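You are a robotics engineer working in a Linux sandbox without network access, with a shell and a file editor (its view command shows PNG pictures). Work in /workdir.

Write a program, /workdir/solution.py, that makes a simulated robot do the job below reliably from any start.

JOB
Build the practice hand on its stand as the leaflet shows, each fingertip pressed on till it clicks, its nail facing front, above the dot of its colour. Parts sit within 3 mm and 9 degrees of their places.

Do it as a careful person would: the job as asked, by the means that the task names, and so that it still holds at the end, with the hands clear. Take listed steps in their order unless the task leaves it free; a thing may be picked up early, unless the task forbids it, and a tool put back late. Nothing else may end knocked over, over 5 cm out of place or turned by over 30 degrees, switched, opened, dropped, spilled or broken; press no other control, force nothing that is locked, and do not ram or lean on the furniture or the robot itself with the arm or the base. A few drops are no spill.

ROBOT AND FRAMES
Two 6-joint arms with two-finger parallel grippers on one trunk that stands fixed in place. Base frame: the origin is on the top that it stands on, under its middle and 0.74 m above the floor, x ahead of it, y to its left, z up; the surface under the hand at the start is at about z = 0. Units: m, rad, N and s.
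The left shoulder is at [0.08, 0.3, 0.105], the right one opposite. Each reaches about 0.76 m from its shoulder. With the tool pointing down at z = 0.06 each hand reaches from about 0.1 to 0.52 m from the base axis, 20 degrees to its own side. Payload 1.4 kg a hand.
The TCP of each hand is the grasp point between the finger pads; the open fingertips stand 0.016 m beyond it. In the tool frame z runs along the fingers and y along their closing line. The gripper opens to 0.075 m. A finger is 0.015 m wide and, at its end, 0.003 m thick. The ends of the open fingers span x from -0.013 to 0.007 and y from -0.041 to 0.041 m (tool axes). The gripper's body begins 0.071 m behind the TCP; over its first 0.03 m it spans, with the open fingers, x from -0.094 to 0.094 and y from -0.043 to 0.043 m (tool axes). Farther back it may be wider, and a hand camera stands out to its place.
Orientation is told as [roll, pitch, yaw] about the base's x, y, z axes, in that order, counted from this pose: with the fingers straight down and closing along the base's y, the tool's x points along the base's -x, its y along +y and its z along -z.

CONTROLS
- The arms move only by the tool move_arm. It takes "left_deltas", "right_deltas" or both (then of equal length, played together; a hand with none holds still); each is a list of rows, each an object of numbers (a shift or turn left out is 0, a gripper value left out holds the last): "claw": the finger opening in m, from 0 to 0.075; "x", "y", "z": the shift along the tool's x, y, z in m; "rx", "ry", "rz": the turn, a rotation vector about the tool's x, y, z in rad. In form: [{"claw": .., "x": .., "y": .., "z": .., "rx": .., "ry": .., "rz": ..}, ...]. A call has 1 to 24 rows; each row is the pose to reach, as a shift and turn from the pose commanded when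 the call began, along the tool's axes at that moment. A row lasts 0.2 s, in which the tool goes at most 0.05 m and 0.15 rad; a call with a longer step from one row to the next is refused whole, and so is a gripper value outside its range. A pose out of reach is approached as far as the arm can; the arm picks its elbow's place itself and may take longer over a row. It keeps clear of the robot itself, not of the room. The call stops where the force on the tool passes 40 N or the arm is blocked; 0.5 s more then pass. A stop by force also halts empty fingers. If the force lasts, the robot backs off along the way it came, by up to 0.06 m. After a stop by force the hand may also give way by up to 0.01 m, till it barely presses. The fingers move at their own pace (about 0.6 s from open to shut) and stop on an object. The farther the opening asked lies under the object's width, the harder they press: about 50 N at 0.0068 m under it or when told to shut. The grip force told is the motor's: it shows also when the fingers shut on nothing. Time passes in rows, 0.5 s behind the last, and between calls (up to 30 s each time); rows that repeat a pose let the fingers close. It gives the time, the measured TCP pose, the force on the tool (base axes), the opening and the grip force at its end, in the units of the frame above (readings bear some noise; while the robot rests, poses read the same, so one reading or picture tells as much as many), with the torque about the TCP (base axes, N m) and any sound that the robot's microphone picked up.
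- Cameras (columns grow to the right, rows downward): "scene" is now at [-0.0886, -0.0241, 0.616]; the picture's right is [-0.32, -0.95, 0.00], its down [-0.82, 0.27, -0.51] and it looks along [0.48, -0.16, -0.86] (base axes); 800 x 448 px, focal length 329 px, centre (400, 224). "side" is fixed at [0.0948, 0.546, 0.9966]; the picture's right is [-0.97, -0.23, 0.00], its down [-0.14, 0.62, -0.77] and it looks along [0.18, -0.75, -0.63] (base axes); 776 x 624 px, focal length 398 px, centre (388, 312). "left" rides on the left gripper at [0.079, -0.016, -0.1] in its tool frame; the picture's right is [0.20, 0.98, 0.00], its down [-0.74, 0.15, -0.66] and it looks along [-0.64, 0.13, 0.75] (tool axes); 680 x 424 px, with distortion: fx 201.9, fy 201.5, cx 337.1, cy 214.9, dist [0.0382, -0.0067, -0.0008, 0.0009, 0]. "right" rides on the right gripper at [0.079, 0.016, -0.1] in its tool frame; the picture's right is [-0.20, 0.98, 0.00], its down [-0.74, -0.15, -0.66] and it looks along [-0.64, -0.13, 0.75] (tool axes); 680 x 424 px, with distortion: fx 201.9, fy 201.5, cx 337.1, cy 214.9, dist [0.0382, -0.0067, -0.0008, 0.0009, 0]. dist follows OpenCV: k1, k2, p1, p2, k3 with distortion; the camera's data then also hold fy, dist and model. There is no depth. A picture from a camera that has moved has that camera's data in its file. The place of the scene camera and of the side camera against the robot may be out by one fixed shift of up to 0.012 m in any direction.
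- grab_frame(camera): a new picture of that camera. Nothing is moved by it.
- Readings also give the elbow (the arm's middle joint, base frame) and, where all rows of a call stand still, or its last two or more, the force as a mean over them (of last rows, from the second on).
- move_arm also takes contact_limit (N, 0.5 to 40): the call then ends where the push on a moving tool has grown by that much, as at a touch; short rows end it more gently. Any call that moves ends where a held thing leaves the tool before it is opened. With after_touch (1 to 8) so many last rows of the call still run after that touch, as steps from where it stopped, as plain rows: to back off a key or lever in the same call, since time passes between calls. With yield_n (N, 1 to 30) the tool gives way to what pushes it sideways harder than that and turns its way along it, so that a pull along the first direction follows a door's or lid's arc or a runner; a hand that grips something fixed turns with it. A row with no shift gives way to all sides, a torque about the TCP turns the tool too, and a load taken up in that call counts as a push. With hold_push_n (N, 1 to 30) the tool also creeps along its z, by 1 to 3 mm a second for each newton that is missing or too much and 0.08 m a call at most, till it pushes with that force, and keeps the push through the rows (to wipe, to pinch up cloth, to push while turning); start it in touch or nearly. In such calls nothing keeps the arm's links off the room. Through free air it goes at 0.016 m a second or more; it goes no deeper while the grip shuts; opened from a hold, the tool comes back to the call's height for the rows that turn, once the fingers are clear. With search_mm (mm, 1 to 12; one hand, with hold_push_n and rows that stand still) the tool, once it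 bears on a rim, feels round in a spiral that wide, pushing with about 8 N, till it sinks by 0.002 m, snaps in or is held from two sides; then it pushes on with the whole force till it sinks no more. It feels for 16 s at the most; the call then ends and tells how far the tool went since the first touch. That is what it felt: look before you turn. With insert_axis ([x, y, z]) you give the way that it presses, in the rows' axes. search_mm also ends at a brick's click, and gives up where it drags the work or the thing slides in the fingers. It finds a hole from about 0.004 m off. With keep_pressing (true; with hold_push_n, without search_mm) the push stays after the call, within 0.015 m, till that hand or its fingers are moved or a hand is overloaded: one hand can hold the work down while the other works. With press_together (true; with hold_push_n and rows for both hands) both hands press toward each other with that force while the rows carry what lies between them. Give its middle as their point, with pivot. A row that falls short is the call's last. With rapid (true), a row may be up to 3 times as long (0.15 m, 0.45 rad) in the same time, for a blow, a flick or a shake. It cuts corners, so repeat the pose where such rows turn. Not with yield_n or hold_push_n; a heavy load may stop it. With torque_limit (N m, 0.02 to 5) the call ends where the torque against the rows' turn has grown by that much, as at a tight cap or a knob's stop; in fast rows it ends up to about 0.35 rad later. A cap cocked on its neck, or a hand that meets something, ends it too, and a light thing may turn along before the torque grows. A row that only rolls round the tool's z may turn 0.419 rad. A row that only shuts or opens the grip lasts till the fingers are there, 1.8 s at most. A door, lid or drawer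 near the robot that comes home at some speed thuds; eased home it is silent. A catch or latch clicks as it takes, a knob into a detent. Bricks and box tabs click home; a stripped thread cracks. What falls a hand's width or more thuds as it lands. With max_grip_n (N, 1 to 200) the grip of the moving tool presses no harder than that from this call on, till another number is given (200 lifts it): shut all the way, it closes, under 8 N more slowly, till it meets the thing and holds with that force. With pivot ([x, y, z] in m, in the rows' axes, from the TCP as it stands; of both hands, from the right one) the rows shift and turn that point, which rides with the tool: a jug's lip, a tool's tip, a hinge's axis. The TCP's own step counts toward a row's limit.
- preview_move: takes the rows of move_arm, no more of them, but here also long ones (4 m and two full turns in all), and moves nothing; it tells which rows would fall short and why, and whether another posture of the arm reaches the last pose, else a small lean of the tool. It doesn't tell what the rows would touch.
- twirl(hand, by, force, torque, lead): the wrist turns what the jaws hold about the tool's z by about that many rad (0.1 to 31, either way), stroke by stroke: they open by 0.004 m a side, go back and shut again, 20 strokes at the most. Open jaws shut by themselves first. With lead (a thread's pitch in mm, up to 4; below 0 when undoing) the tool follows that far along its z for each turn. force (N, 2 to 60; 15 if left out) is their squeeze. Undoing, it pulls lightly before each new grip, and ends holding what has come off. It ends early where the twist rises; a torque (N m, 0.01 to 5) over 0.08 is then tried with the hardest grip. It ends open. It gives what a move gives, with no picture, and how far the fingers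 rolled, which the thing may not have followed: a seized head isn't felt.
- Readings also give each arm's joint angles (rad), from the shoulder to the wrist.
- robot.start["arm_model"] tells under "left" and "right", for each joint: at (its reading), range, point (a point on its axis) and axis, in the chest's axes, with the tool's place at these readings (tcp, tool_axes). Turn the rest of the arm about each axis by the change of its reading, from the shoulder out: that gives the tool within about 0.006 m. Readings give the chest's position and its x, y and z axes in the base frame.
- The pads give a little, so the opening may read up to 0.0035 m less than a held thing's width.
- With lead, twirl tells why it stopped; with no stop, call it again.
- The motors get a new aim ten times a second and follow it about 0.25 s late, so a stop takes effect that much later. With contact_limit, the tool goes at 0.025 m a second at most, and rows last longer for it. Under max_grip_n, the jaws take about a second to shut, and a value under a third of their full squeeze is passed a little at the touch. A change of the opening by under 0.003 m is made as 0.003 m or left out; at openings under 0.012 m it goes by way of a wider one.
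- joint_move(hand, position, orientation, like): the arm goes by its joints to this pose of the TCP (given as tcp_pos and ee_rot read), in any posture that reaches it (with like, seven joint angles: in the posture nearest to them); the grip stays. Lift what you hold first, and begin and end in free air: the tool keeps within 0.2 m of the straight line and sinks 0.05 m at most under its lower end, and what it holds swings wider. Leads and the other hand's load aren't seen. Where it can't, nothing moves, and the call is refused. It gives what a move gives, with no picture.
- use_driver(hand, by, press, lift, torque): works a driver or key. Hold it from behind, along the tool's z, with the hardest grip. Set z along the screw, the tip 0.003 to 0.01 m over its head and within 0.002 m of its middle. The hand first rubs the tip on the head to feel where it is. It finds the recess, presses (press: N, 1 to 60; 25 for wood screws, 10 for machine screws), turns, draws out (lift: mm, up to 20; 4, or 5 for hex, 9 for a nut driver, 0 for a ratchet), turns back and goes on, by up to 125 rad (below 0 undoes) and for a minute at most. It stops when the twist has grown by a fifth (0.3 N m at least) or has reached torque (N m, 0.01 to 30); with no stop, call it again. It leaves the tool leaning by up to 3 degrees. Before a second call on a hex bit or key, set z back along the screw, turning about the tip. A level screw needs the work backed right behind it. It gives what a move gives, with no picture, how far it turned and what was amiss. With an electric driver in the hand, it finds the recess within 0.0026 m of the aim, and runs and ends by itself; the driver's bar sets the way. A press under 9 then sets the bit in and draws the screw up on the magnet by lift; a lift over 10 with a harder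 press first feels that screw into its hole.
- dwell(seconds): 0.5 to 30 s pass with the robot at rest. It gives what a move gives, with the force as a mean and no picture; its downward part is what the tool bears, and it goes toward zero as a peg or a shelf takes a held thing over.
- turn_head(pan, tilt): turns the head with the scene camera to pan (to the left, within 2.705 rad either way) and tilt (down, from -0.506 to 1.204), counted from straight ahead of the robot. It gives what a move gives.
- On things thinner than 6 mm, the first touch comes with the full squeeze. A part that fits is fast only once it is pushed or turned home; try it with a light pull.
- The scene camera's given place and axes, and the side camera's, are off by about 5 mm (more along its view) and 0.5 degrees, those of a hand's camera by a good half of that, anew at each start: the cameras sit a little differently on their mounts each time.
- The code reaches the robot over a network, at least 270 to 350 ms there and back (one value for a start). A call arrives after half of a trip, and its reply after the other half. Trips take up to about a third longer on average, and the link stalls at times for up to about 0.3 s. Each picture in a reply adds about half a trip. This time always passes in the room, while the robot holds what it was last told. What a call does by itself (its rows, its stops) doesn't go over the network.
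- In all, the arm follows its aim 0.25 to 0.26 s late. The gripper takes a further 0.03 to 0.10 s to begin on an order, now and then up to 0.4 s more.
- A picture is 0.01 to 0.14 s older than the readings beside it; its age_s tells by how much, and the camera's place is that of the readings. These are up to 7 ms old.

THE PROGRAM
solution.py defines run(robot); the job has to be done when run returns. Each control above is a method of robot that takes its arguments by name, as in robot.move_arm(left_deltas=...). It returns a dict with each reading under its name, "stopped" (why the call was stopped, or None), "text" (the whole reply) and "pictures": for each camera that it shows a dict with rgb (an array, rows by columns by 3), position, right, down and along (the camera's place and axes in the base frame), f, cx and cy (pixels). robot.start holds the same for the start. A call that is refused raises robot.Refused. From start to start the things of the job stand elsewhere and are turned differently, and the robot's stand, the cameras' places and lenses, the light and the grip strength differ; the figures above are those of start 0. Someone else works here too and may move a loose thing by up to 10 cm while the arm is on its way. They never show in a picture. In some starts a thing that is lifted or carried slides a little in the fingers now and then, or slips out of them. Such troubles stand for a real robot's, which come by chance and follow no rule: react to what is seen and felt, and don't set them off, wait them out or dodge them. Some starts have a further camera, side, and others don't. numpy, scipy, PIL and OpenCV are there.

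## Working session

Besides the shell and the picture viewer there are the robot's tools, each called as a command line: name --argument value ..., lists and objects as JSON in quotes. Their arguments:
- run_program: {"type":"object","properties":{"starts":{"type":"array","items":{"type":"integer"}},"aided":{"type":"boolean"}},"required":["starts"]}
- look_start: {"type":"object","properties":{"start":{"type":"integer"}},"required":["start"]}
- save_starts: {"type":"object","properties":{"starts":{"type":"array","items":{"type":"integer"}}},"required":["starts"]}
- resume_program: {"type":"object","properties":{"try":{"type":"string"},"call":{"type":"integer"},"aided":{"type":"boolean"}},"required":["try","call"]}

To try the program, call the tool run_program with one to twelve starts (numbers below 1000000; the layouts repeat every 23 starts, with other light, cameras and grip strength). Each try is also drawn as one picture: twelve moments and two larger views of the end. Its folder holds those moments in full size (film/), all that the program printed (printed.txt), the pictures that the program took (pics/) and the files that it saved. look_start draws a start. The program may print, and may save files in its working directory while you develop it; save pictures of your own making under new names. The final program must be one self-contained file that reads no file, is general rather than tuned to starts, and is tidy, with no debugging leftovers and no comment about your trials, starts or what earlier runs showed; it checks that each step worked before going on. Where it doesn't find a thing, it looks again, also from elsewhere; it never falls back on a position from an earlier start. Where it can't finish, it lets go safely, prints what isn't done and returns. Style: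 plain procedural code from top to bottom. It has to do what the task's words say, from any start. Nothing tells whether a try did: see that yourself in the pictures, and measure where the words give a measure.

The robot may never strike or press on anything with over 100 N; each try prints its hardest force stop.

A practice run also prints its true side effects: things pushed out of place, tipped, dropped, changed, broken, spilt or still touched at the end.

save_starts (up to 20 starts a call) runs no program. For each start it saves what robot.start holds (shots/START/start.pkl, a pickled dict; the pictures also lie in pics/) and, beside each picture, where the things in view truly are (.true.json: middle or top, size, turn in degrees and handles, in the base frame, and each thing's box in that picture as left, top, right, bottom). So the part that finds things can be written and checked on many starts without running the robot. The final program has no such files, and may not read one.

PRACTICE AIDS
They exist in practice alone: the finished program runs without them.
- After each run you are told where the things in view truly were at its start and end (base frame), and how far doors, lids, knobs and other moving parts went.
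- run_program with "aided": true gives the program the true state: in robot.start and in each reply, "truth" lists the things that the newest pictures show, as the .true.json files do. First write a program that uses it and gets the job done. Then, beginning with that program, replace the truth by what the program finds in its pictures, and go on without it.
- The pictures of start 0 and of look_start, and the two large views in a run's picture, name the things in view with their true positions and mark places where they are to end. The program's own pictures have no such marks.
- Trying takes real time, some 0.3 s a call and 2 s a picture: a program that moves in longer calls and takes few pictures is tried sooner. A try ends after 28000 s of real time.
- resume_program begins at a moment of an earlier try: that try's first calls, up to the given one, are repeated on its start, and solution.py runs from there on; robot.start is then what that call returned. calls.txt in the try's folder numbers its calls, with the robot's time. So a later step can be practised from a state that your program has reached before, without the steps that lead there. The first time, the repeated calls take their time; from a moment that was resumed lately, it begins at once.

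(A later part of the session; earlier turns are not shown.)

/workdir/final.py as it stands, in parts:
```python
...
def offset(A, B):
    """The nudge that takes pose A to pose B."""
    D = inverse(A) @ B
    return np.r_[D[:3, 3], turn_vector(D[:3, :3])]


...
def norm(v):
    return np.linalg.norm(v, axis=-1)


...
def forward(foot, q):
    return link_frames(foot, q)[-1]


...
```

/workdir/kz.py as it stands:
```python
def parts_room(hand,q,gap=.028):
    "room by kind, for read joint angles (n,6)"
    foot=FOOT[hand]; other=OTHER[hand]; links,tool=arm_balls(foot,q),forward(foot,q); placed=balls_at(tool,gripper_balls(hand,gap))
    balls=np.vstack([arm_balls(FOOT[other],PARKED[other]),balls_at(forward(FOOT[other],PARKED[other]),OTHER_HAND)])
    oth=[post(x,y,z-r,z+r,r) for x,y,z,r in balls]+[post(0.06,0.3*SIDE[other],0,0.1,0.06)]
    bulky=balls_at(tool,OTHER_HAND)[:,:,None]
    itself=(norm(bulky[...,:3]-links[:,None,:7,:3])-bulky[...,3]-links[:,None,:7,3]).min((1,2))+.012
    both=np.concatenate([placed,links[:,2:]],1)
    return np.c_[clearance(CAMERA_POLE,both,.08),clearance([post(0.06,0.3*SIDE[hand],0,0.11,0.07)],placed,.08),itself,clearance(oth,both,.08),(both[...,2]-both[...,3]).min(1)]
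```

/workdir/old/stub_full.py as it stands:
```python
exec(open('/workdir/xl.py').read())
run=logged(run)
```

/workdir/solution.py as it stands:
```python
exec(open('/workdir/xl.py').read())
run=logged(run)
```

run_program --starts '[12,5]'

```text
start 12: the program ran to its end; ended at 1024 s after 2486 calls; force stops 0; side effects: none; picture: runs/040_start12/film.png
truly, at the start (base frame, m): hand stand middle [0.408, -0.252, 0.012], turned 24.0 degrees; practice little finger middle [0.12, -0.127, 0.033], turned 135.0 degrees; wrist piece middle [0.618, -0.407, 0.033], turned 165.0 degrees; palm piece middle [0.591, -0.508, 0.055], turned 165.0 degrees; practice finger middle [0.175, -0.182, 0.041], turned 135.0 degrees; practice long finger middle [0.093, -0.1, 0.047], turned 135.0 degrees; practice finger middle [0.065, -0.072, 0.041], turned 135.0 degrees; practice thumb middle [0.04, -0.169, 0.027], turned -23.0 degrees; blue fingertip middle [0.219, -0.084, 0.034], turned 135.0 degrees; teal fingertip middle [0.136, -0.001, 0.034], turned 135.0 degrees; yellow fingertip middle [0.246, -0.111, 0.034], turned 135.0 degrees; pink fingertip middle [0.164, -0.029, 0.034], turned 135.0 degrees; red fingertip middle [0.191, -0.056, 0.034], turned 135.0 degrees; practice hand leaflet middle [0.299, -0.567, 0.133], turned 138.0 degrees; palm holder middle [0.604, -0.46, 0.01], turned 165.0 degrees; finger holder middle [0.156, -0.092, 0.012], turned 135.0 degrees
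truly, at the end (base frame, m): hand stand middle [0.408, -0.252, 0.012], turned 24.0 degrees; practice little finger middle [0.12, -0.127, 0.033], turned 135.0 degrees; wrist piece middle [0.618, -0.407, 0.033], turned 165.0 degrees; palm piece middle [0.591, -0.508, 0.055], turned 165.0 degrees; practice finger middle [0.175, -0.182, 0.041], turned 135.0 degrees; practice long finger middle [0.093, -0.1, 0.047], turned 135.0 degrees; practice finger middle [0.065, -0.072, 0.041], turned 135.0 degrees; practice thumb middle [0.04, -0.169, 0.027], turned -23.0 degrees; blue fingertip middle [0.219, -0.084, 0.034], turned 135.0 degrees; teal fingertip middle [0.136, -0.001, 0.034], turned 135.0 degrees; yellow fingertip middle [0.246, -0.111, 0.034], turned 135.0 degrees; pink fingertip middle [0.164, -0.029, 0.034], turned 135.0 degrees; red fingertip middle [0.191, -0.056, 0.034], turned 135.0 degrees; practice hand leaflet middle [0.299, -0.567, 0.133], turned 138.0 degrees

start 5: the program ran to its end; ended at 960 s after 2745 calls; force stops 0; side effects: none; picture: runs/040_start5/film.png
truly, at the start (base frame, m): hand stand middle [0.223, -0.202, 0.012], turned 109.0 degrees; practice little finger middle [0.355, -0.475, 0.033], turned -90.0 degrees; wrist piece middle [0.184, 0.135, 0.033], turned -103.0 degrees; palm piece middle [0.286, 0.11, 0.055], turned -103.0 degrees; practice finger middle [0.355, -0.397, 0.041], turned -90.0 degrees; practice long finger middle [0.355, -0.514, 0.047], turned -90.0 degrees; practice finger middle [0.355, -0.553, 0.041], turned -90.0 degrees; practice thumb middle [0.323, -0.308, 0.01], turned 175.0 degrees; blue fingertip middle [0.255, -0.436, 0.034], turned -90.0 degrees; teal fingertip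 middle [0.255, -0.553, 0.034], turned -90.0 degrees; yellow fingertip middle [0.239, -0.399, 0.024], turned 154.0 degrees; pink fingertip middle [0.236, -0.524, 0.024], turned -2.0 degrees; red fingertip middle [0.255, -0.475, 0.034], turned -90.0 degrees; finger holder middle [0.305, -0.475, 0.012], turned -90.0 degrees; palm holder middle [0.238, 0.122, 0.01], turned -103.0 degrees; purple t-shirt middle [0.449, -0.806, 0.046], its own corners (two of the hem, then the upper outer ends) [[0.547, -0.849, 0.002], [0.515, -0.83, 0.002], [0.545, -0.767, 0.031], [0.544, -0.78, 0.004]], the middle of its top edge [0.39, -0.785, 0.079], 12% lying open
truly, at the end (base frame, m): hand stand middle [0.223, -0.202, 0.012], turned 109.0 degrees; practice little finger middle [0.355, -0.475, 0.033], turned -90.0 degrees; wrist piece middle [0.184, 0.135, 0.033], turned -103.0 degrees; palm piece middle [0.286, 0.11, 0.055], turned -103.0 degrees; practice finger middle [0.355, -0.397, 0.041], turned -90.0 degrees; practice long finger middle [0.355, -0.514, 0.047], turned -90.0 degrees; practice finger middle [0.355, -0.553, 0.041], turned -90.0 degrees; practice thumb middle [0.323, -0.308, 0.01], turned 175.0 degrees; blue fingertip middle [0.255, -0.436, 0.034], turned -90.0 degrees; teal fingertip middle [0.255, -0.553, 0.034], turned -90.0 degrees; yellow fingertip middle [0.239, -0.399, 0.024], turned 154.0 degrees; pink fingertip middle [0.236, -0.524, 0.024], turned -2.0 degrees; red fingertip middle [0.255, -0.475, 0.034], turned -90.0 degrees; finger holder middle [0.305, -0.475, 0.012], turned -90.0 degrees
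```

```bash
cd /workdir && cp old/stub_full.py solution.py; tail -n3 runs/040_start*/log.txt | cut -c1-300; cat > kz2.py <<'EOF'
exec(open('/workdir/rs.py').read()); exec(open('/workdir/kz.py').read())
import re,collections
D=[d for f in glob.glob('runs/040_*/kz.pkl') for d in pickle.load(open(f,'rb'))]
B=[];FREEQ=[]
for h,kind,qs,t,rd in D:
    m=re.search(r'\(row (\d+): (.*?); short by ([\d.]+) m and ([\d.]+) rad',t)
    if not m: FREEQ.append((h,qs[-1])); continue
    k=int(m[1])-1
    if k==0: continue
    st=offset(forward(FOOT[h],qs[k-1]),forward(FOOT[h],qs[k])); f=np.clip(1-float(m[3])/max(norm(st[:3]),1e-6),0,1) if norm(st[:3])>.004 else .5
    B.append((h,m[2],qs[k-1]+f*(qs[k]-qs[k-1]),k,qs[k-1]))
if __name__=='__main__':
  print(len(D),len(FREEQ),collections.Counter((h,w) for h,w,*_ in B))
  for why_ in set(b[1] for b in B):
    R=np.array([parts_room(h,q[None])[0] for h,w,q,k,_ in B if w==why_ and k>=12])
    if not len(R): continue
    am=R[:,:4].argmin(1)
    for k,n in enumerate(('pole','foot','self','other')):
        if (am==k).any(): print(why_,n,(am==k).sum(),np.percentile(R[am==k,k]*1e3,[0,5,25,50,75,95,100]).round())
EOF
export OMP_NUM_THREADS=1 OPENBLAS_NUM_THREADS=1; python3 kz2.py
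```

```text
==> runs/040_start12/log.txt <==
2478
END cpu 185 call 8

==> runs/040_start5/log.txt <==
2737
END cpu 199 call 8
5215 2540 Counter({('right', "the arm would meet the robot's body"): 642, ('right', 'the arm would meet the other arm'): 455, ('left', "the arm would meet the robot's body"): 446, ('right', 'joint 4 at its end (1 is at the shoulder)'): 290, ('left', 'the arm would meet the other arm'): 267, ('left', 'joint 4 at its end (1 is at the shoulder)'): 207, ('right', 'joint 6 at its end (1 is at the shoulder)'): 119, ('left', 'joint 6 at its end (1 is at the shoulder)'): 65, ('right', 'the arm is stretched'): 41, ('right', "the arm can't take that pose from this posture"): 29, ('left', 'the arm is stretched'): 29, ('right', 'joint 4, 6 at its end (1 is at the shoulder)'): 16, ('left', "the arm can't take that pose from this posture"): 14, ('right', 'joint 3 at its end (1 is at the shoulder)'): 9, ('left', 'joint 4, 6 at its end (1 is at the shoulder)'): 8, ('left', 'joint 5 at its end (1 is at the shoulder)'): 6, ('right', 'joint 2 at its end (1 is at the shoulder)'): 6, ('right', 'joint 5 at its end (1 is at the shoulder)'): 5, ('left', 'joint 3 at its end (1 is at the shoulder)'): 5, ('left', 'joint 2 at its end (1 is at the shoulder)'): 5, ('right', 'joint 4, 5 at its end (1 is at the shoulder)'): 3, ('right', 'joint 2, 3 at its end (1 is at the shoulder)'): 3, ('left', 'joint 4, 5 at its end (1 is at the shoulder)'): 2, ('left', 'joint 1 at its end (1 is at the shoulder)'): 1, ('left', 'joint 3, 6 at its end (1 is at the shoulder)'): 1, ('left', 'joint 5, 6 at its end (1 is at the shoulder)'): 1})
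joint 3 at its end (1 is at the shoulder) foot 2 [31. 32. 32. 33. 34. 34. 34.]
joint 4, 6 at its end (1 is at the shoulder) pole 1 [27. 27. 27. 27. 27. 27. 27.]
joint 2 at its end (1 is at the shoulder) foot 1 [26. 26. 26. 26. 26. 26. 26.]
joint 4 at its end (1 is at the shoulder) pole 33 [-29.  -2.   7.  22.  38.  48.  80.]
joint 4 at its end (1 is at the shoulder) foot 4 [22. 22. 23. 27. 36. 45. 47.]
joint 4 at its end (1 is at the shoulder) self 2 [32. 32. 33. 35. 36. 37. 37.]
joint 4 at its end (1 is at the shoulder) other 4 [13. 16. 28. 38. 43. 43. 43.]
joint 5 at its end (1 is at the shoulder) pole 1 [-14. -14. -14. -14. -14. -14. -14.]
joint 6 at its end (1 is at the shoulder) pole 3 [14. 17. 29. 44. 54. 62. 63.]
joint 6 at its end (1 is at the shoulder) foot 7 [13. 17. 26. 45. 46. 48. 49.]
joint 6 at its end (1 is at the shoulder) self 3 [ 5. 11. 33. 61. 64. 66. 67.]
joint 4, 5 at its end (1 is at the shoulder) pole 1 [71. 71. 71. 71. 71. 71. 71.]
the arm can't take that pose from this posture other 2 [14. 15. 20. 27. 34. 39. 41.]
the arm is stretched other 6 [17. 19. 31. 48. 58. 63. 63.]
the arm would meet the other arm pole 50 [-27.  -9.   6.  18.  29.  40.  80.]
the arm would meet the other arm other 617 [-27. -20.  -7.   6.  22.  37.  72.]
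the arm would meet the robot's body pole 171 [-27. -24. -11.  -2.  10.  35.  44.]
the arm would meet the robot's body foot 480 [-26. -20. -12.  -3.  10.  26.  45.]
the arm would meet the robot's body self 209 [-25. -21. -12.  -4.  11.  30.  44.]
the arm would meet the robot's body other 58 [-19. -14.   1.  12.  27.  39.  55.]
```

```bash
cd /workdir && ls && wc -l src/* && cat mk.py && cat old/stub_full.py
```

```text
__pycache__
armdata.pkl
armfit.py
armfit2.py
armfit3.py
ba.py
ba0.pkl
ba1.pkl
body1.pkl
calib.py
calib2.py
cams0.pkl
cv.py
dev.py
dv.py
e1.py
e2.py
ed.py
final.py
gripcams.pkl
gv.pkl
kz.py
kz2.py
lg.py
lib0.py
mk.py
mkviews.py
o1
o2
old
par.json
pics
pl.sh
rp.py
rs.py
runs
sba.py
shapes0.py
shots
showpar.py
sl.py
solution.py
src
st
start0
sv.py
sv1.pkl
sv2.pkl
sv_last.pkl
svv.py
t1.py
t10.py
t11.py
t12.py
t13.py
t14.py
t15.py
t16.py
t17.py
t18.py
t19.py
t2.py
t20.py
t21.py
t22.py
t23.py
t24.py
t25.py
t26.py
t27.py
t28.py
t29.py
t3.py
t30.py
t31.py
t32.py
t4.py
t5.py
t6.py
t7.py
t8.py
t9.py
tl.py
truth.py
tv.py
v
views0.pkl
views1.pkl
xl.py
zv.py
    83 src/a_math.py
    92 src/b_arm.py
   162 src/c_sight.py
    37 src/d_view.py
   133 src/e_shapes.py
   340 src/f_track.py
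   133 src/g_room.py
   135 src/h_move.py
   110 src/i_plan.py
   171 src/i_regrip.py
    40 src/j_find.py
   168 src/j_plates.py
   167 src/j_spots.py
   249 src/k_hands.py
   118 src/m_run.py
  2138 total
import glob
s=''.join(open(f).read() for f in sorted(glob.glob('/workdir/src/*.py')))
open('/workdir/final.py','w').write(s); compile(s,'final','exec'); print(len(s.split('\n')),'lines')
exec(open('/workdir/xl.py').read())
run=logged(run)
```

```bash
cd /workdir && cat src/a_math.py src/b_arm.py
```

```text
"""Build the practice hand on its stand."""
from copy import deepcopy
from itertools import product

import cv2
import numpy as np
from scipy import ndimage
from scipy.spatial import ConvexHull
from scipy.spatial.transform import Rotation

MM = 0.001
DEG = np.pi / 180
EX, EY, EZ = np.eye(3)


# ---------------------------------------------------------------- poses

def turn(v):
    return cv2.Rodrigues(np.array(v, float))[0]


def turn_vector(R):
    return Rotation.from_matrix(R).as_rotvec()


def pose(R=None, p=(0, 0, 0)):
    T = np.eye(4)
    if R is not None:
        T[:3, :3] = R
    T[:3, 3] = p
    return T


def shift(x, y, z):
    return pose(p=(x, y, z))


def spin(axis, angle):
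    return pose(turn(axis * angle))


def inverse(T):
    return pose(T[:3, :3].T, -T[:3, :3].T @ T[:3, 3])


def carry(T, points):
    return points @ T[:3, :3].T + T[:3, 3]


def nudged(T, d):
    """T shifted by d[:3] and turned by d[3:], both in its own axes."""
    return T @ pose(turn(d[3:]), d[:3])


def offset(A, B):
    """The nudge that takes pose A to pose B."""
    D = inverse(A) @ B
    return np.r_[D[:3, 3], turn_vector(D[:3, :3])]


def swing(A, B):
    """The matrix that turns a small nudge of pose A into that of pose B, which rides on A."""
    D = inverse(B) @ A
    R = D[:3, :3]
    return np.block([[R, np.cross(np.eye(3), D[:3, 3]) @ R], [np.zeros((3, 3)), R]])


def moved(T, v):
    return pose(T[:3, :3], T[:3, 3] + v)


def doubt(place, angle, tilt=None, height=None):
    """Standard deviations of a pose, from millimetres and degrees."""
    tilt, height = angle if tilt is None else tilt, place if height is None else height
    return np.array([place * MM, place * MM, height * MM, tilt * DEG, tilt * DEG, angle * DEG])


def norm(v):
    return np.linalg.norm(v, axis=-1)


def unit(v):
    return v / np.maximum(norm(v), 1e-12)[..., None]


# ---------------------------------------------------------------- the arms' geometry

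HANDS = ('left', 'right')
SIDE = {'left': 1, 'right': -1}
OTHER = {'left': 'right', 'right': 'left'}
POINTING_DOWN = np.diag([-1.0, 1, -1])
AXES = (2, 1, 1, 1, 0, 2)
LINKS = np.array([[0, 0, 0.105], [0.02, 0, 0], [0, 0, 0.264], [-0.06, 0, 0.245], [0, 0, 0.0739], [0, 0, 0]])
TCP = shift(0.044, 0, 0.1665)
LOWEST = np.array([-2.58, -1.536, 0.5, -1.536, -1.536, -2.059])
HIGHEST = np.array([2.58, 2.059, 3.054, 1.536, 1.536, 2.059])
MASSES = ((1, [0, 0, 0.13], 1.0), (2, [-0.05, 0, 0.13], 0.9), (3, [0, 0, 0.06], 0.45), (4, [0.04, 0, 0], 0.4), (5, [0, 0, 0.06], 0.8))
FLEX = np.array([0, 0.74, 0.59, 3.8, 10.2, 0]) * 0.001
DROOP = np.array([0, 0.6, 0.4, 1.9, 1.7, 0]) * 0.001
BACKLASH = np.array([2.7, 1.1, 0.1, 0.2, 0.9, 0.3]) * 0.001
STIFFNESS = np.array([80.0, 80, 80, 10, 10, 10])
FOOT = {hand: shift(0.06, 0.3 * SIDE[hand], 0) for hand in HANDS}
PARKED = {hand: np.array([0.9 * SIDE[hand], -0.45, 1.35, 1.2, 0, 0]) for hand in HANDS}
FOOT_LEAN = np.array([5.4, 0.5, -1.5, -1.3, -16.6, 0]) * 0.001
MOUNT = {hand: spin(EZ, (-90 - 11.7 * SIDE[hand]) * DEG) @ spin(EX, 41.06 * DEG) @ spin(EZ, np.pi) for hand in HANDS}
MOUNT = {hand: moved(MOUNT[hand], [0.079, -0.0163 * SIDE[hand], -0.1003]) for hand in HANDS}


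def link_frames(foot, q):
    """Poses of the six links, and last of the tool, for joint angles q (..., 6)."""
    frames = [foot]
    for k, axis in enumerate(AXES):
        a, b = (axis + 1) % 3, (axis + 2) % 3
        step = np.tile(shift(*LINKS[k]), q.shape[:-1] + (1, 1))
        step[..., a, a] = step[..., b, b] = np.cos(q[..., k])
        step[..., b, a], step[..., a, b] = np.sin(q[..., k]), -np.sin(q[..., k])
        frames.append(frames[-1] @ step)
    return frames[1:] + [frames[-1] @ TCP]


def forward(foot, q):
    return link_frames(foot, q)[-1]


def backward(foot, T):
    """Joint angles for the tool poses T (..., 4, 4); nan where they are out of reach."""
    T = inverse(foot) @ T @ inverse(TCP)
    x, y, z = np.moveaxis(T[..., :3, 3], -1, 0)
    swivel = np.arctan2(y, x)
    c, s = np.cos(swivel)[..., None], np.sin(swivel)[..., None]
    out, aside = c * T[..., 0, :3] + s * T[..., 1, :3], c * T[..., 1, :3] - s * T[..., 0, :3]
    pitch = np.arctan2(out[..., 2], T[..., 2, 2]) % (2 * np.pi)
    x = np.hypot(x, y) - LINKS[1, 0] - LINKS[4, 2] * np.sin(pitch)
    z = z - LINKS[0, 2] - LINKS[4, 2] * np.cos(pitch)
    upper, lower = norm(LINKS[2]), norm(LINKS[3])
    bend = (x * x + z * z - upper ** 2 - lower ** 2) / (2 * upper * lower)
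    bend = np.arccos(np.where(abs(bend) < 1, bend, np.nan))
    shoulder = np.arctan2(x, z) - np.arctan2(lower * np.sin(bend), upper + lower * np.cos(bend))
    elbow = bend - np.arctan2(LINKS[3, 0], LINKS[3, 2])
    return np.stack([swivel, shoulder, elbow, pitch - shoulder - elbow, -np.arcsin(aside[..., 2].clip(-1, 1)),
                     np.arctan2(aside[..., 0], aside[..., 1])], -1)


def joint_slopes(foot, q, T):
    """The nudge of pose T, which rides on the tool, for a turn of each joint."""
    return np.array([swing(F, T)[:, 3 + axis] for F, axis in zip(link_frames(foot, q), AXES)]).T


def torques(frames, place, force):
    """The torque about each joint of a force at a place."""
    joints = np.stack([F[..., :3, 3] for F in frames[:6]], -2)
    axes = np.stack([F[..., :3, axis] for F, axis in zip(frames, AXES)], -2)
    return (np.cross(place[..., None, :] - joints, force) * axes).sum(-1)


def loads(q):
    """The torque of the arm's weight about each joint."""
    frames = link_frames(np.eye(4), q)
    return sum(torques(frames, frames[k][..., :3, :3] @ middle + frames[k][..., :3, 3], -9.81 * mass * EZ) * (np.arange(6) <= k)
               for k, middle, mass in MASSES)


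def sag(q, effort=0.0):
    """How far the links hang off what their motors read, under their weight and the torques of a push."""
    load = loads(q) - effort
    return FLEX * load + DROOP * np.tanh(load / 0.1)


def read_tool(reading, hand):
    return pose(Rotation.from_euler('xyz', reading[hand + '_ee_rot']).as_matrix() @ POINTING_DOWN, reading[hand + '_tcp_pos'])


def camera_as_told(picture):
    U, _, V = np.linalg.svd(np.c_[picture['right'], picture['down'], picture['along']])
    return pose(U @ V, picture['position'])
```

```bash
cd /workdir && cat src/g_room.py src/h_move.py
```

```text
# ---------------------------------------------------------------- keeping clear of things

def jaw_balls():
    balls = []
    for z in (16, 12, 8, 3, -2, -8, -14, -21, -29, -38, -47, -56, -65):
        back, front, thin, thick = (np.interp(z, JAW[:, 0], JAW[:, k]) for k in range(1, 5))
        for t in np.linspace(0, 1, int((front - back) / (5 if z > -15 else 11)) + 2):
            balls += [(back + t * (front - back), y, z, 0) for y in (0, thin + t * (thick - thin))]
    return np.array(balls) * MM


def string_of_balls(a, b, count):
    return np.linspace(a, b, count) * MM


JAW_BALLS = jaw_balls()
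BODY_BALLS = np.vstack([string_of_balls((x, -44, -79, 12), (x, 44, -79, 12), 6) for x in (-86, -66, -46, -26, -6)]
                       + [string_of_balls((-44, 0, -110, 34), (-44, 0, -185, 34), 4), string_of_balls((-88, -25, -98, 13), (-88, 25, -98, 13), 3)])
CAMERA_BALLS = string_of_balls((-15, 0, -135, 8), (65, 16, -120, 8), 6), string_of_balls((88, 17, -113, 24), (0, 0, 0, 0), 1)
LINK_BALLS = {1: string_of_balls((0, 0, 0, 55), (0, 0, 264, 48), 7),
              2: np.vstack([string_of_balls((-55, 0, 20, 42), (-60, 0, 245, 38), 7)]),
              3: string_of_balls((-15, 0, 74, 34), (-80, 0, 74, 34), 3)}


def gripper_balls(hand, gap):
    """Balls (x, y, z, radius) that cover the gripper, in the tool's axes."""
    jaw = JAW_BALLS + [0, gap / 2, 0, 0]
    return np.vstack([jaw, jaw * [1, -1, 1, 1], BODY_BALLS, np.vstack(CAMERA_BALLS) * [1, -SIDE[hand], 1, 1]])


def balls_at(T, balls):
    places = balls[:, :3] @ np.swapaxes(T[..., :3, :3], -1, -2) + T[..., None, :3, 3]
    return np.concatenate([places, np.broadcast_to(balls[:, 3:], places.shape[:-1] + (1,))], -1)


def arm_balls(foot, q):
    frames = link_frames(foot, q)
    return np.concatenate([balls_at(frames[k], balls) for k, balls in LINK_BALLS.items()], -2)


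def distance(lofts, points):
    """How far points lie outside the lofts; below zero inside."""
    nearest = np.full(len(points), np.inf)
    x, y, z = points.T
    for rows in lofts:
        a, b, r, x0, y0 = (np.interp(z, rows[:, 0], rows[:, k]) if np.ptp(rows[:, k]) else rows[0, k] for k in range(1, 6))
        u, v = abs(x - x0) - a + r, abs(y - y0) - b + r
        side = np.hypot(np.maximum(u, 0), np.maximum(v, 0)) + np.minimum(np.maximum(u, v), 0) - r
        end = np.maximum(rows[0, 0] - z, z - rows[-1, 0])
        nearest = np.minimum(nearest, np.hypot(np.maximum(side, 0), np.maximum(end, 0)) + np.minimum(np.maximum(side, end), 0))
    return nearest


def obstacle(shape, T, margin=0.0):
    return dict(lofts=shape['lofts'], middle=carry(T, shape['centre']), radius=shape['radius'], back=inverse(T), margin=margin)


def clearance(obstacles, balls, enough=0.03):
    """For each set of balls (sets, balls, 4) the least room to the obstacles, up to what is enough."""
    room = np.full(len(balls), enough)
    middle = balls[..., :3].mean(1)
    radius = (norm(balls[..., :3] - middle[:, None]) + balls[..., 3]).max(1)
    for thing in obstacles:
        reach = thing['radius'] + thing['margin'] + enough
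        near = np.flatnonzero(norm(middle - thing['middle']) < radius + reach)
        row, column = np.nonzero(((balls[near, :, :3] - thing['middle']) ** 2).sum(-1) < (balls[near, :, 3] + reach) ** 2)
        if len(row):
            close = balls[near[row], column]
            np.minimum.at(room, near[row], distance(thing['lofts'], carry(thing['back'], close[:, :3])) - close[:, 3] - thing['margin'])
    return room


def post(x, y, low, high, radius):
    """An upright cylinder as an obstacle."""
    half = (high - low) / 2
    lofts = [loft([(-half, radius, radius, radius), (half, radius, radius, radius)])]
    return obstacle(dict(lofts=lofts, centre=np.zeros(3), radius=np.hypot(half, radius)), shift(x, y, low + half))


def rides_on(job, name, carrier):
    while name not in (carrier, None, *HANDS):
        name = job['things'][name]['on']
    return name == carrier


def surroundings(job, hand, without=()):
    """What an arm has to keep clear of; the other one is parked while it works."""
    other, foot = OTHER[hand], foot_of(job, OTHER[hand])
    things = [obstacle(SHAPES[name], where(job, name), 0.008 * (name == 'leaflet')) for name in known(job)
              if name not in without and not rides_on(job, name, hand)]
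    balls = [arm_balls(foot, PARKED[other]), balls_at(forward(foot, PARKED[other]), OTHER_HAND)]
    robot = [post(x, y, z - r, z + r, r) for x, y, z, r in np.vstack(balls)] + [post(0.06, 0.3 * SIDE[other], 0, 0.1, 0.06)]
    return things + robot + job['room'] + CAMERA_POLE


def load_balls(name, held):
    """Points on a part that has pose `held` in the tool's axes."""
    bulk = SHAPES[name]['bulk']
    _, keep = np.unique(np.rint(bulk / 0.005), axis=0, return_index=True)
    return np.c_[carry(held, bulk[keep]), np.zeros(len(keep))]


def ease_at(job, hand, q):
    """How far the joints are from the ends of their ranges."""
    read = q - misreading(job['arms'][hand])
    return np.nan_to_num(np.minimum(read - LOWEST, HIGHEST - read).min(-1))


def room_for(job, hand, q, balls, obstacles, enough=0.03):
    """The room that the arm, and the balls that ride on its tool, have at joint angles q (n, 6); -1 out of range."""
    room, ease, read = np.full(len(q), -1.0), ease_at(job, hand, q), q - misreading(job['arms'][hand])
    fine = np.flatnonzero(ease > 0.005)
    foot, own_foot = foot_of(job, hand), [post(0.06, 0.3 * SIDE[hand], 0, 0.11, 0.07)]
    for k in range(0, len(fine), 200):
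        rows = fine[k:k + 200]
        links, tool = arm_balls(foot, q[rows]), forward(foot, q[rows])
        bulky = balls_at(tool, OTHER_HAND)[:, :, None]
        itself = (norm(bulky[..., :3] - links[:, None, :7, :3]) - bulky[..., 3] - links[:, None, :7, 3]).min((1, 2))
        placed = balls_at(tool, balls)
        above_table = np.minimum(*[(b[..., 2] - b[..., 3] - sample(job['clutter'], b[..., :2] / CELL + 50)).min(1) for b in (placed, links[:, 2:])])
        wrist = carry(inverse(foot), (tool @ inverse(TCP))[:, :3, 3])
        off_axis = wrist[:, 0] * np.cos(q[rows, 0]) + wrist[:, 1] * np.sin(q[rows, 0]) - 0.045
        refused = [norm((read[rows] - each) * JOINT_REACH) - 0.02 for each in job['arms'][hand]['refused']]
        around = clearance(obstacles + own_foot, placed, enough), clearance(obstacles, links[:, 2:], enough)
        room[rows] = np.min([*around, itself + 0.012, above_table, off_axis, 0.9 * ease[rows], *refused], 0)
    return room


CELL = 0.02
OTHER_HAND = np.array([(0, 0, -5, 45), (-40, 0, -60, 70), (-44, 0, -150, 45), (85, 0, -113, 40), (25, 0, -128, 25)]) * MM
CAMERA_POLE = [post(0, 0, 0, 0.03, 0.05)] + [post(-0.22 * z, 0, z, z + 0.1, 0.045) for z in np.arange(0, 0.6, 0.1)]


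# ---------------------------------------------------------------- moving
# A joint stays behind its aim by its friction, so each aim is set ahead by the lag last seen in that direction.

PLAY = np.array([8, 19, 18, 21, 21, 13]) * 0.001
SHOULDER = np.eye(6)[1]
ROW_KEYS = ('x', 'y', 'z', 'rx', 'ry', 'rz')
JOINT_SETS = [np.flatnonzero(k >> np.arange(6) & 1) for k in range(64)]


def require(condition, trouble):
    if not condition:
        raise RuntimeError(trouble)


def attempt(step, *details):
    """Do a step, and tell whether it worked."""
    try:
        step(*details)
    except Exception as trouble:
        print(f'Trouble in {step.__name__}: {trouble}.')
        return False
    return True


def take_aim(job, hand):
    """Set the arm's aim to where the arm is, so that it is known again."""
    reading, arm = job['reading'], job['arms'][hand]
    arm.update(aim=arm['read'], effort=np.zeros(6))
    try:
        note(job, job['robot'].joint_move(hand=hand, position=list(reading[hand + '_tcp_pos']), orientation=list(reading[hand + '_ee_rot'])))
        arm['aim_known'] = True
    except job['robot'].Refused:
        arm['aim_known'] = False


def send(job, hand, aims, claw=None, **options):
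    """Take the arm's aim through these joint angles, with rows added where a step is too long for one."""
    arm, steps = job['arms'][hand], []
    require(np.isfinite(aims).all(), 'a pose is out of reach')
    if not arm['aim_known']:
        take_aim(job, hand)
    aims = [arm['aim'], *np.clip(aims, LOWEST + 0.004, HIGHEST - 0.004)]
    for a, b in zip(aims, aims[1:]):
        step = offset(forward(FOOT[hand], a), forward(FOOT[hand], b))
        count = int(max(norm(step[:3]) / 0.042, norm(step[3:]) / 0.13, abs(b - a).max() / 0.25)) + 1
        steps += list(np.linspace(a, b, count + 1)[1:])
    for k in range(0, len(steps), 24):
        now = forward(FOOT[hand], arm['aim'])
        rows = [dict(zip(ROW_KEYS, offset(now, T).tolist())) for T in forward(FOOT[hand], np.array(steps[k:k + 24]))]
        rows = rows if claw is None else [dict(row, claw=float(np.clip(claw, 0, 0.075))) for row in rows]
        note(job, job['robot'].move_arm(**{hand + '_deltas': rows}, **options))
        stopped = job['reading']['stopped'] or ('it fell short' if 'short by' in job['reading']['text'] else None)
        arm.update(aim=steps[k:k + 24][-1], aim_known=not stopped, refused=arm['refused'] + [arm['read']] * bool(stopped))
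        require(not stopped, f'the move was stopped ({stopped})')


def lag_of(arm, way, q):
    """The lead that joints need to go their way (1 or -1), or to rest midway (0); the shoulder's grows with its load."""
    return arm['lag'].mean(0) + way * np.diff(arm['lag'], axis=0)[0] / 2 * (1 + SHOULDER * (0.095 * abs(loads(q)) - 0.58))


def sticking(q):
    """How far each joint may stop from where it is sent."""
    return 0.0025 * np.maximum(1, 0.33 * loads(q)[1] * np.array([0, 1, 1, 0, 0, 0]))


def slop_at(q):
    """How far off in height the tool may stop."""
    return sticking(q)[1] * norm(forward(np.eye(4), q)[:2, 3])


def follow(job, hand, path, claw=None, in_free_air=True):
    """Take the links through these angles and leave them at rest."""
    arm, path = job['arms'][hand], np.array(path)
    require(np.isfinite(path).all(), 'a pose is out of reach')
    last, going, way, aims = joints_of(job, hand), np.zeros(6), arm['way'], []
    for q, read in zip(path, path - misreading(arm) - sag(path)):
        moving = (abs(q - last) > 0.0008) | (np.sign(q - last) == going)
        going, last = np.where(moving, np.sign(q - last), going), np.where(moving, q, last)
        way = np.where(going == 0, way, going)
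        wanted = read + BACKLASH * way
        aims.append(wanted + lag_of(arm, going, q))
    arm.update(way=way, effort=np.zeros(6))
    send(job, hand, aims + aims[-1:] * 2 + [wanted + lag_of(arm, 0, last)], claw)
    short = np.clip(wanted - arm['read'], -0.008, 0.008) * in_free_air
    arm['lag'] += 0.4 * short * np.array([going < 0, going > 0])
    arm['lag'] = np.clip(arm['lag'], PLAY * [[-2.0], [0.1]], PLAY * [[-0.1], [2.0]])


def straight(job, hand, T, step=0.006):
    """Joint angles that take the tool from where it is to T in a straight line."""
    now = where(job, hand)
    way, about = T[:3, 3] - now[:3, 3], offset(now, T)[3:]
    count = int(max(norm(way) / step, norm(about) / (6 * step))) + 1
    return backward(foot_of(job, hand), np.array([pose(now[:3, :3] @ turn(about * t), now[:3, 3] + way * t) for t in np.arange(1, count + 1) / count]))


def trim(job, hand, riding, goal, allowed, times=4, drift=np.zeros(6)):
    """Bring a pose that rides on the tool to the goal by turning few joints, since each one stops a little off.
    Where it stands too high, it is counted on to drift by so much for each metre as it comes down."""
    scale = (np.eye(6) + np.outer(drift, np.eye(6)[2])) / allowed[:, None]
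    for _ in range(times):
        q, T = joints_of(job, hand), where(job, hand) @ riding
        error, slopes = scale @ offset(T, goal), scale @ joint_slopes(foot_of(job, hand), q, T)
        best, least, scatter = np.zeros(6), error @ error - 1, ((0.7 * sticking(q) * slopes) ** 2).sum(0)
        for joints in JOINT_SETS[1:]:
            change = np.zeros(6)
            change[joints] = np.linalg.lstsq(slopes[:, joints], error, rcond=None)[0]
            left = norm(error - slopes @ change) ** 2 + scatter[joints].sum() + (norm(change) / 0.05) ** 2
            if left < least:
                best, least = change, left
        if not best.any():
            return
        follow(job, hand, [q + best])


def bear(job, hand, riding, steps):
    """Push with a point that rides on the tool: each step is a pose for it and a force and torque in its axes."""
    arm, foot, aims = job['arms'][hand], foot_of(job, hand), []
    for T, wrench in steps:
        q, above = backward(foot, np.array([T, T @ shift(0, 0, 0.004)]) @ inverse(riding))
        require(np.isfinite([q, above]).all(), 'a pose is out of reach')
        arm.update(effort=joint_slopes(foot, q, T).T @ wrench, way=np.sign(q - above))
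        aims.append(q - misreading(arm) - sag(q, arm['effort']) + BACKLASH * arm['way'] + lag_of(arm, np.clip((q - above) / 0.003, -1, 1), q) + arm['effort'] / STIFFNESS)
    send(job, hand, aims)


def relax(job, hand):
    """Stop pushing, and leave the links where they are."""
    arm = job['arms'][hand]
    read = arm['read'] + arm['sag'] - sag(arm['read'])
    arm['effort'] = np.zeros(6)
    send(job, hand, [read + lag_of(arm, 0, read)] * 2)
```

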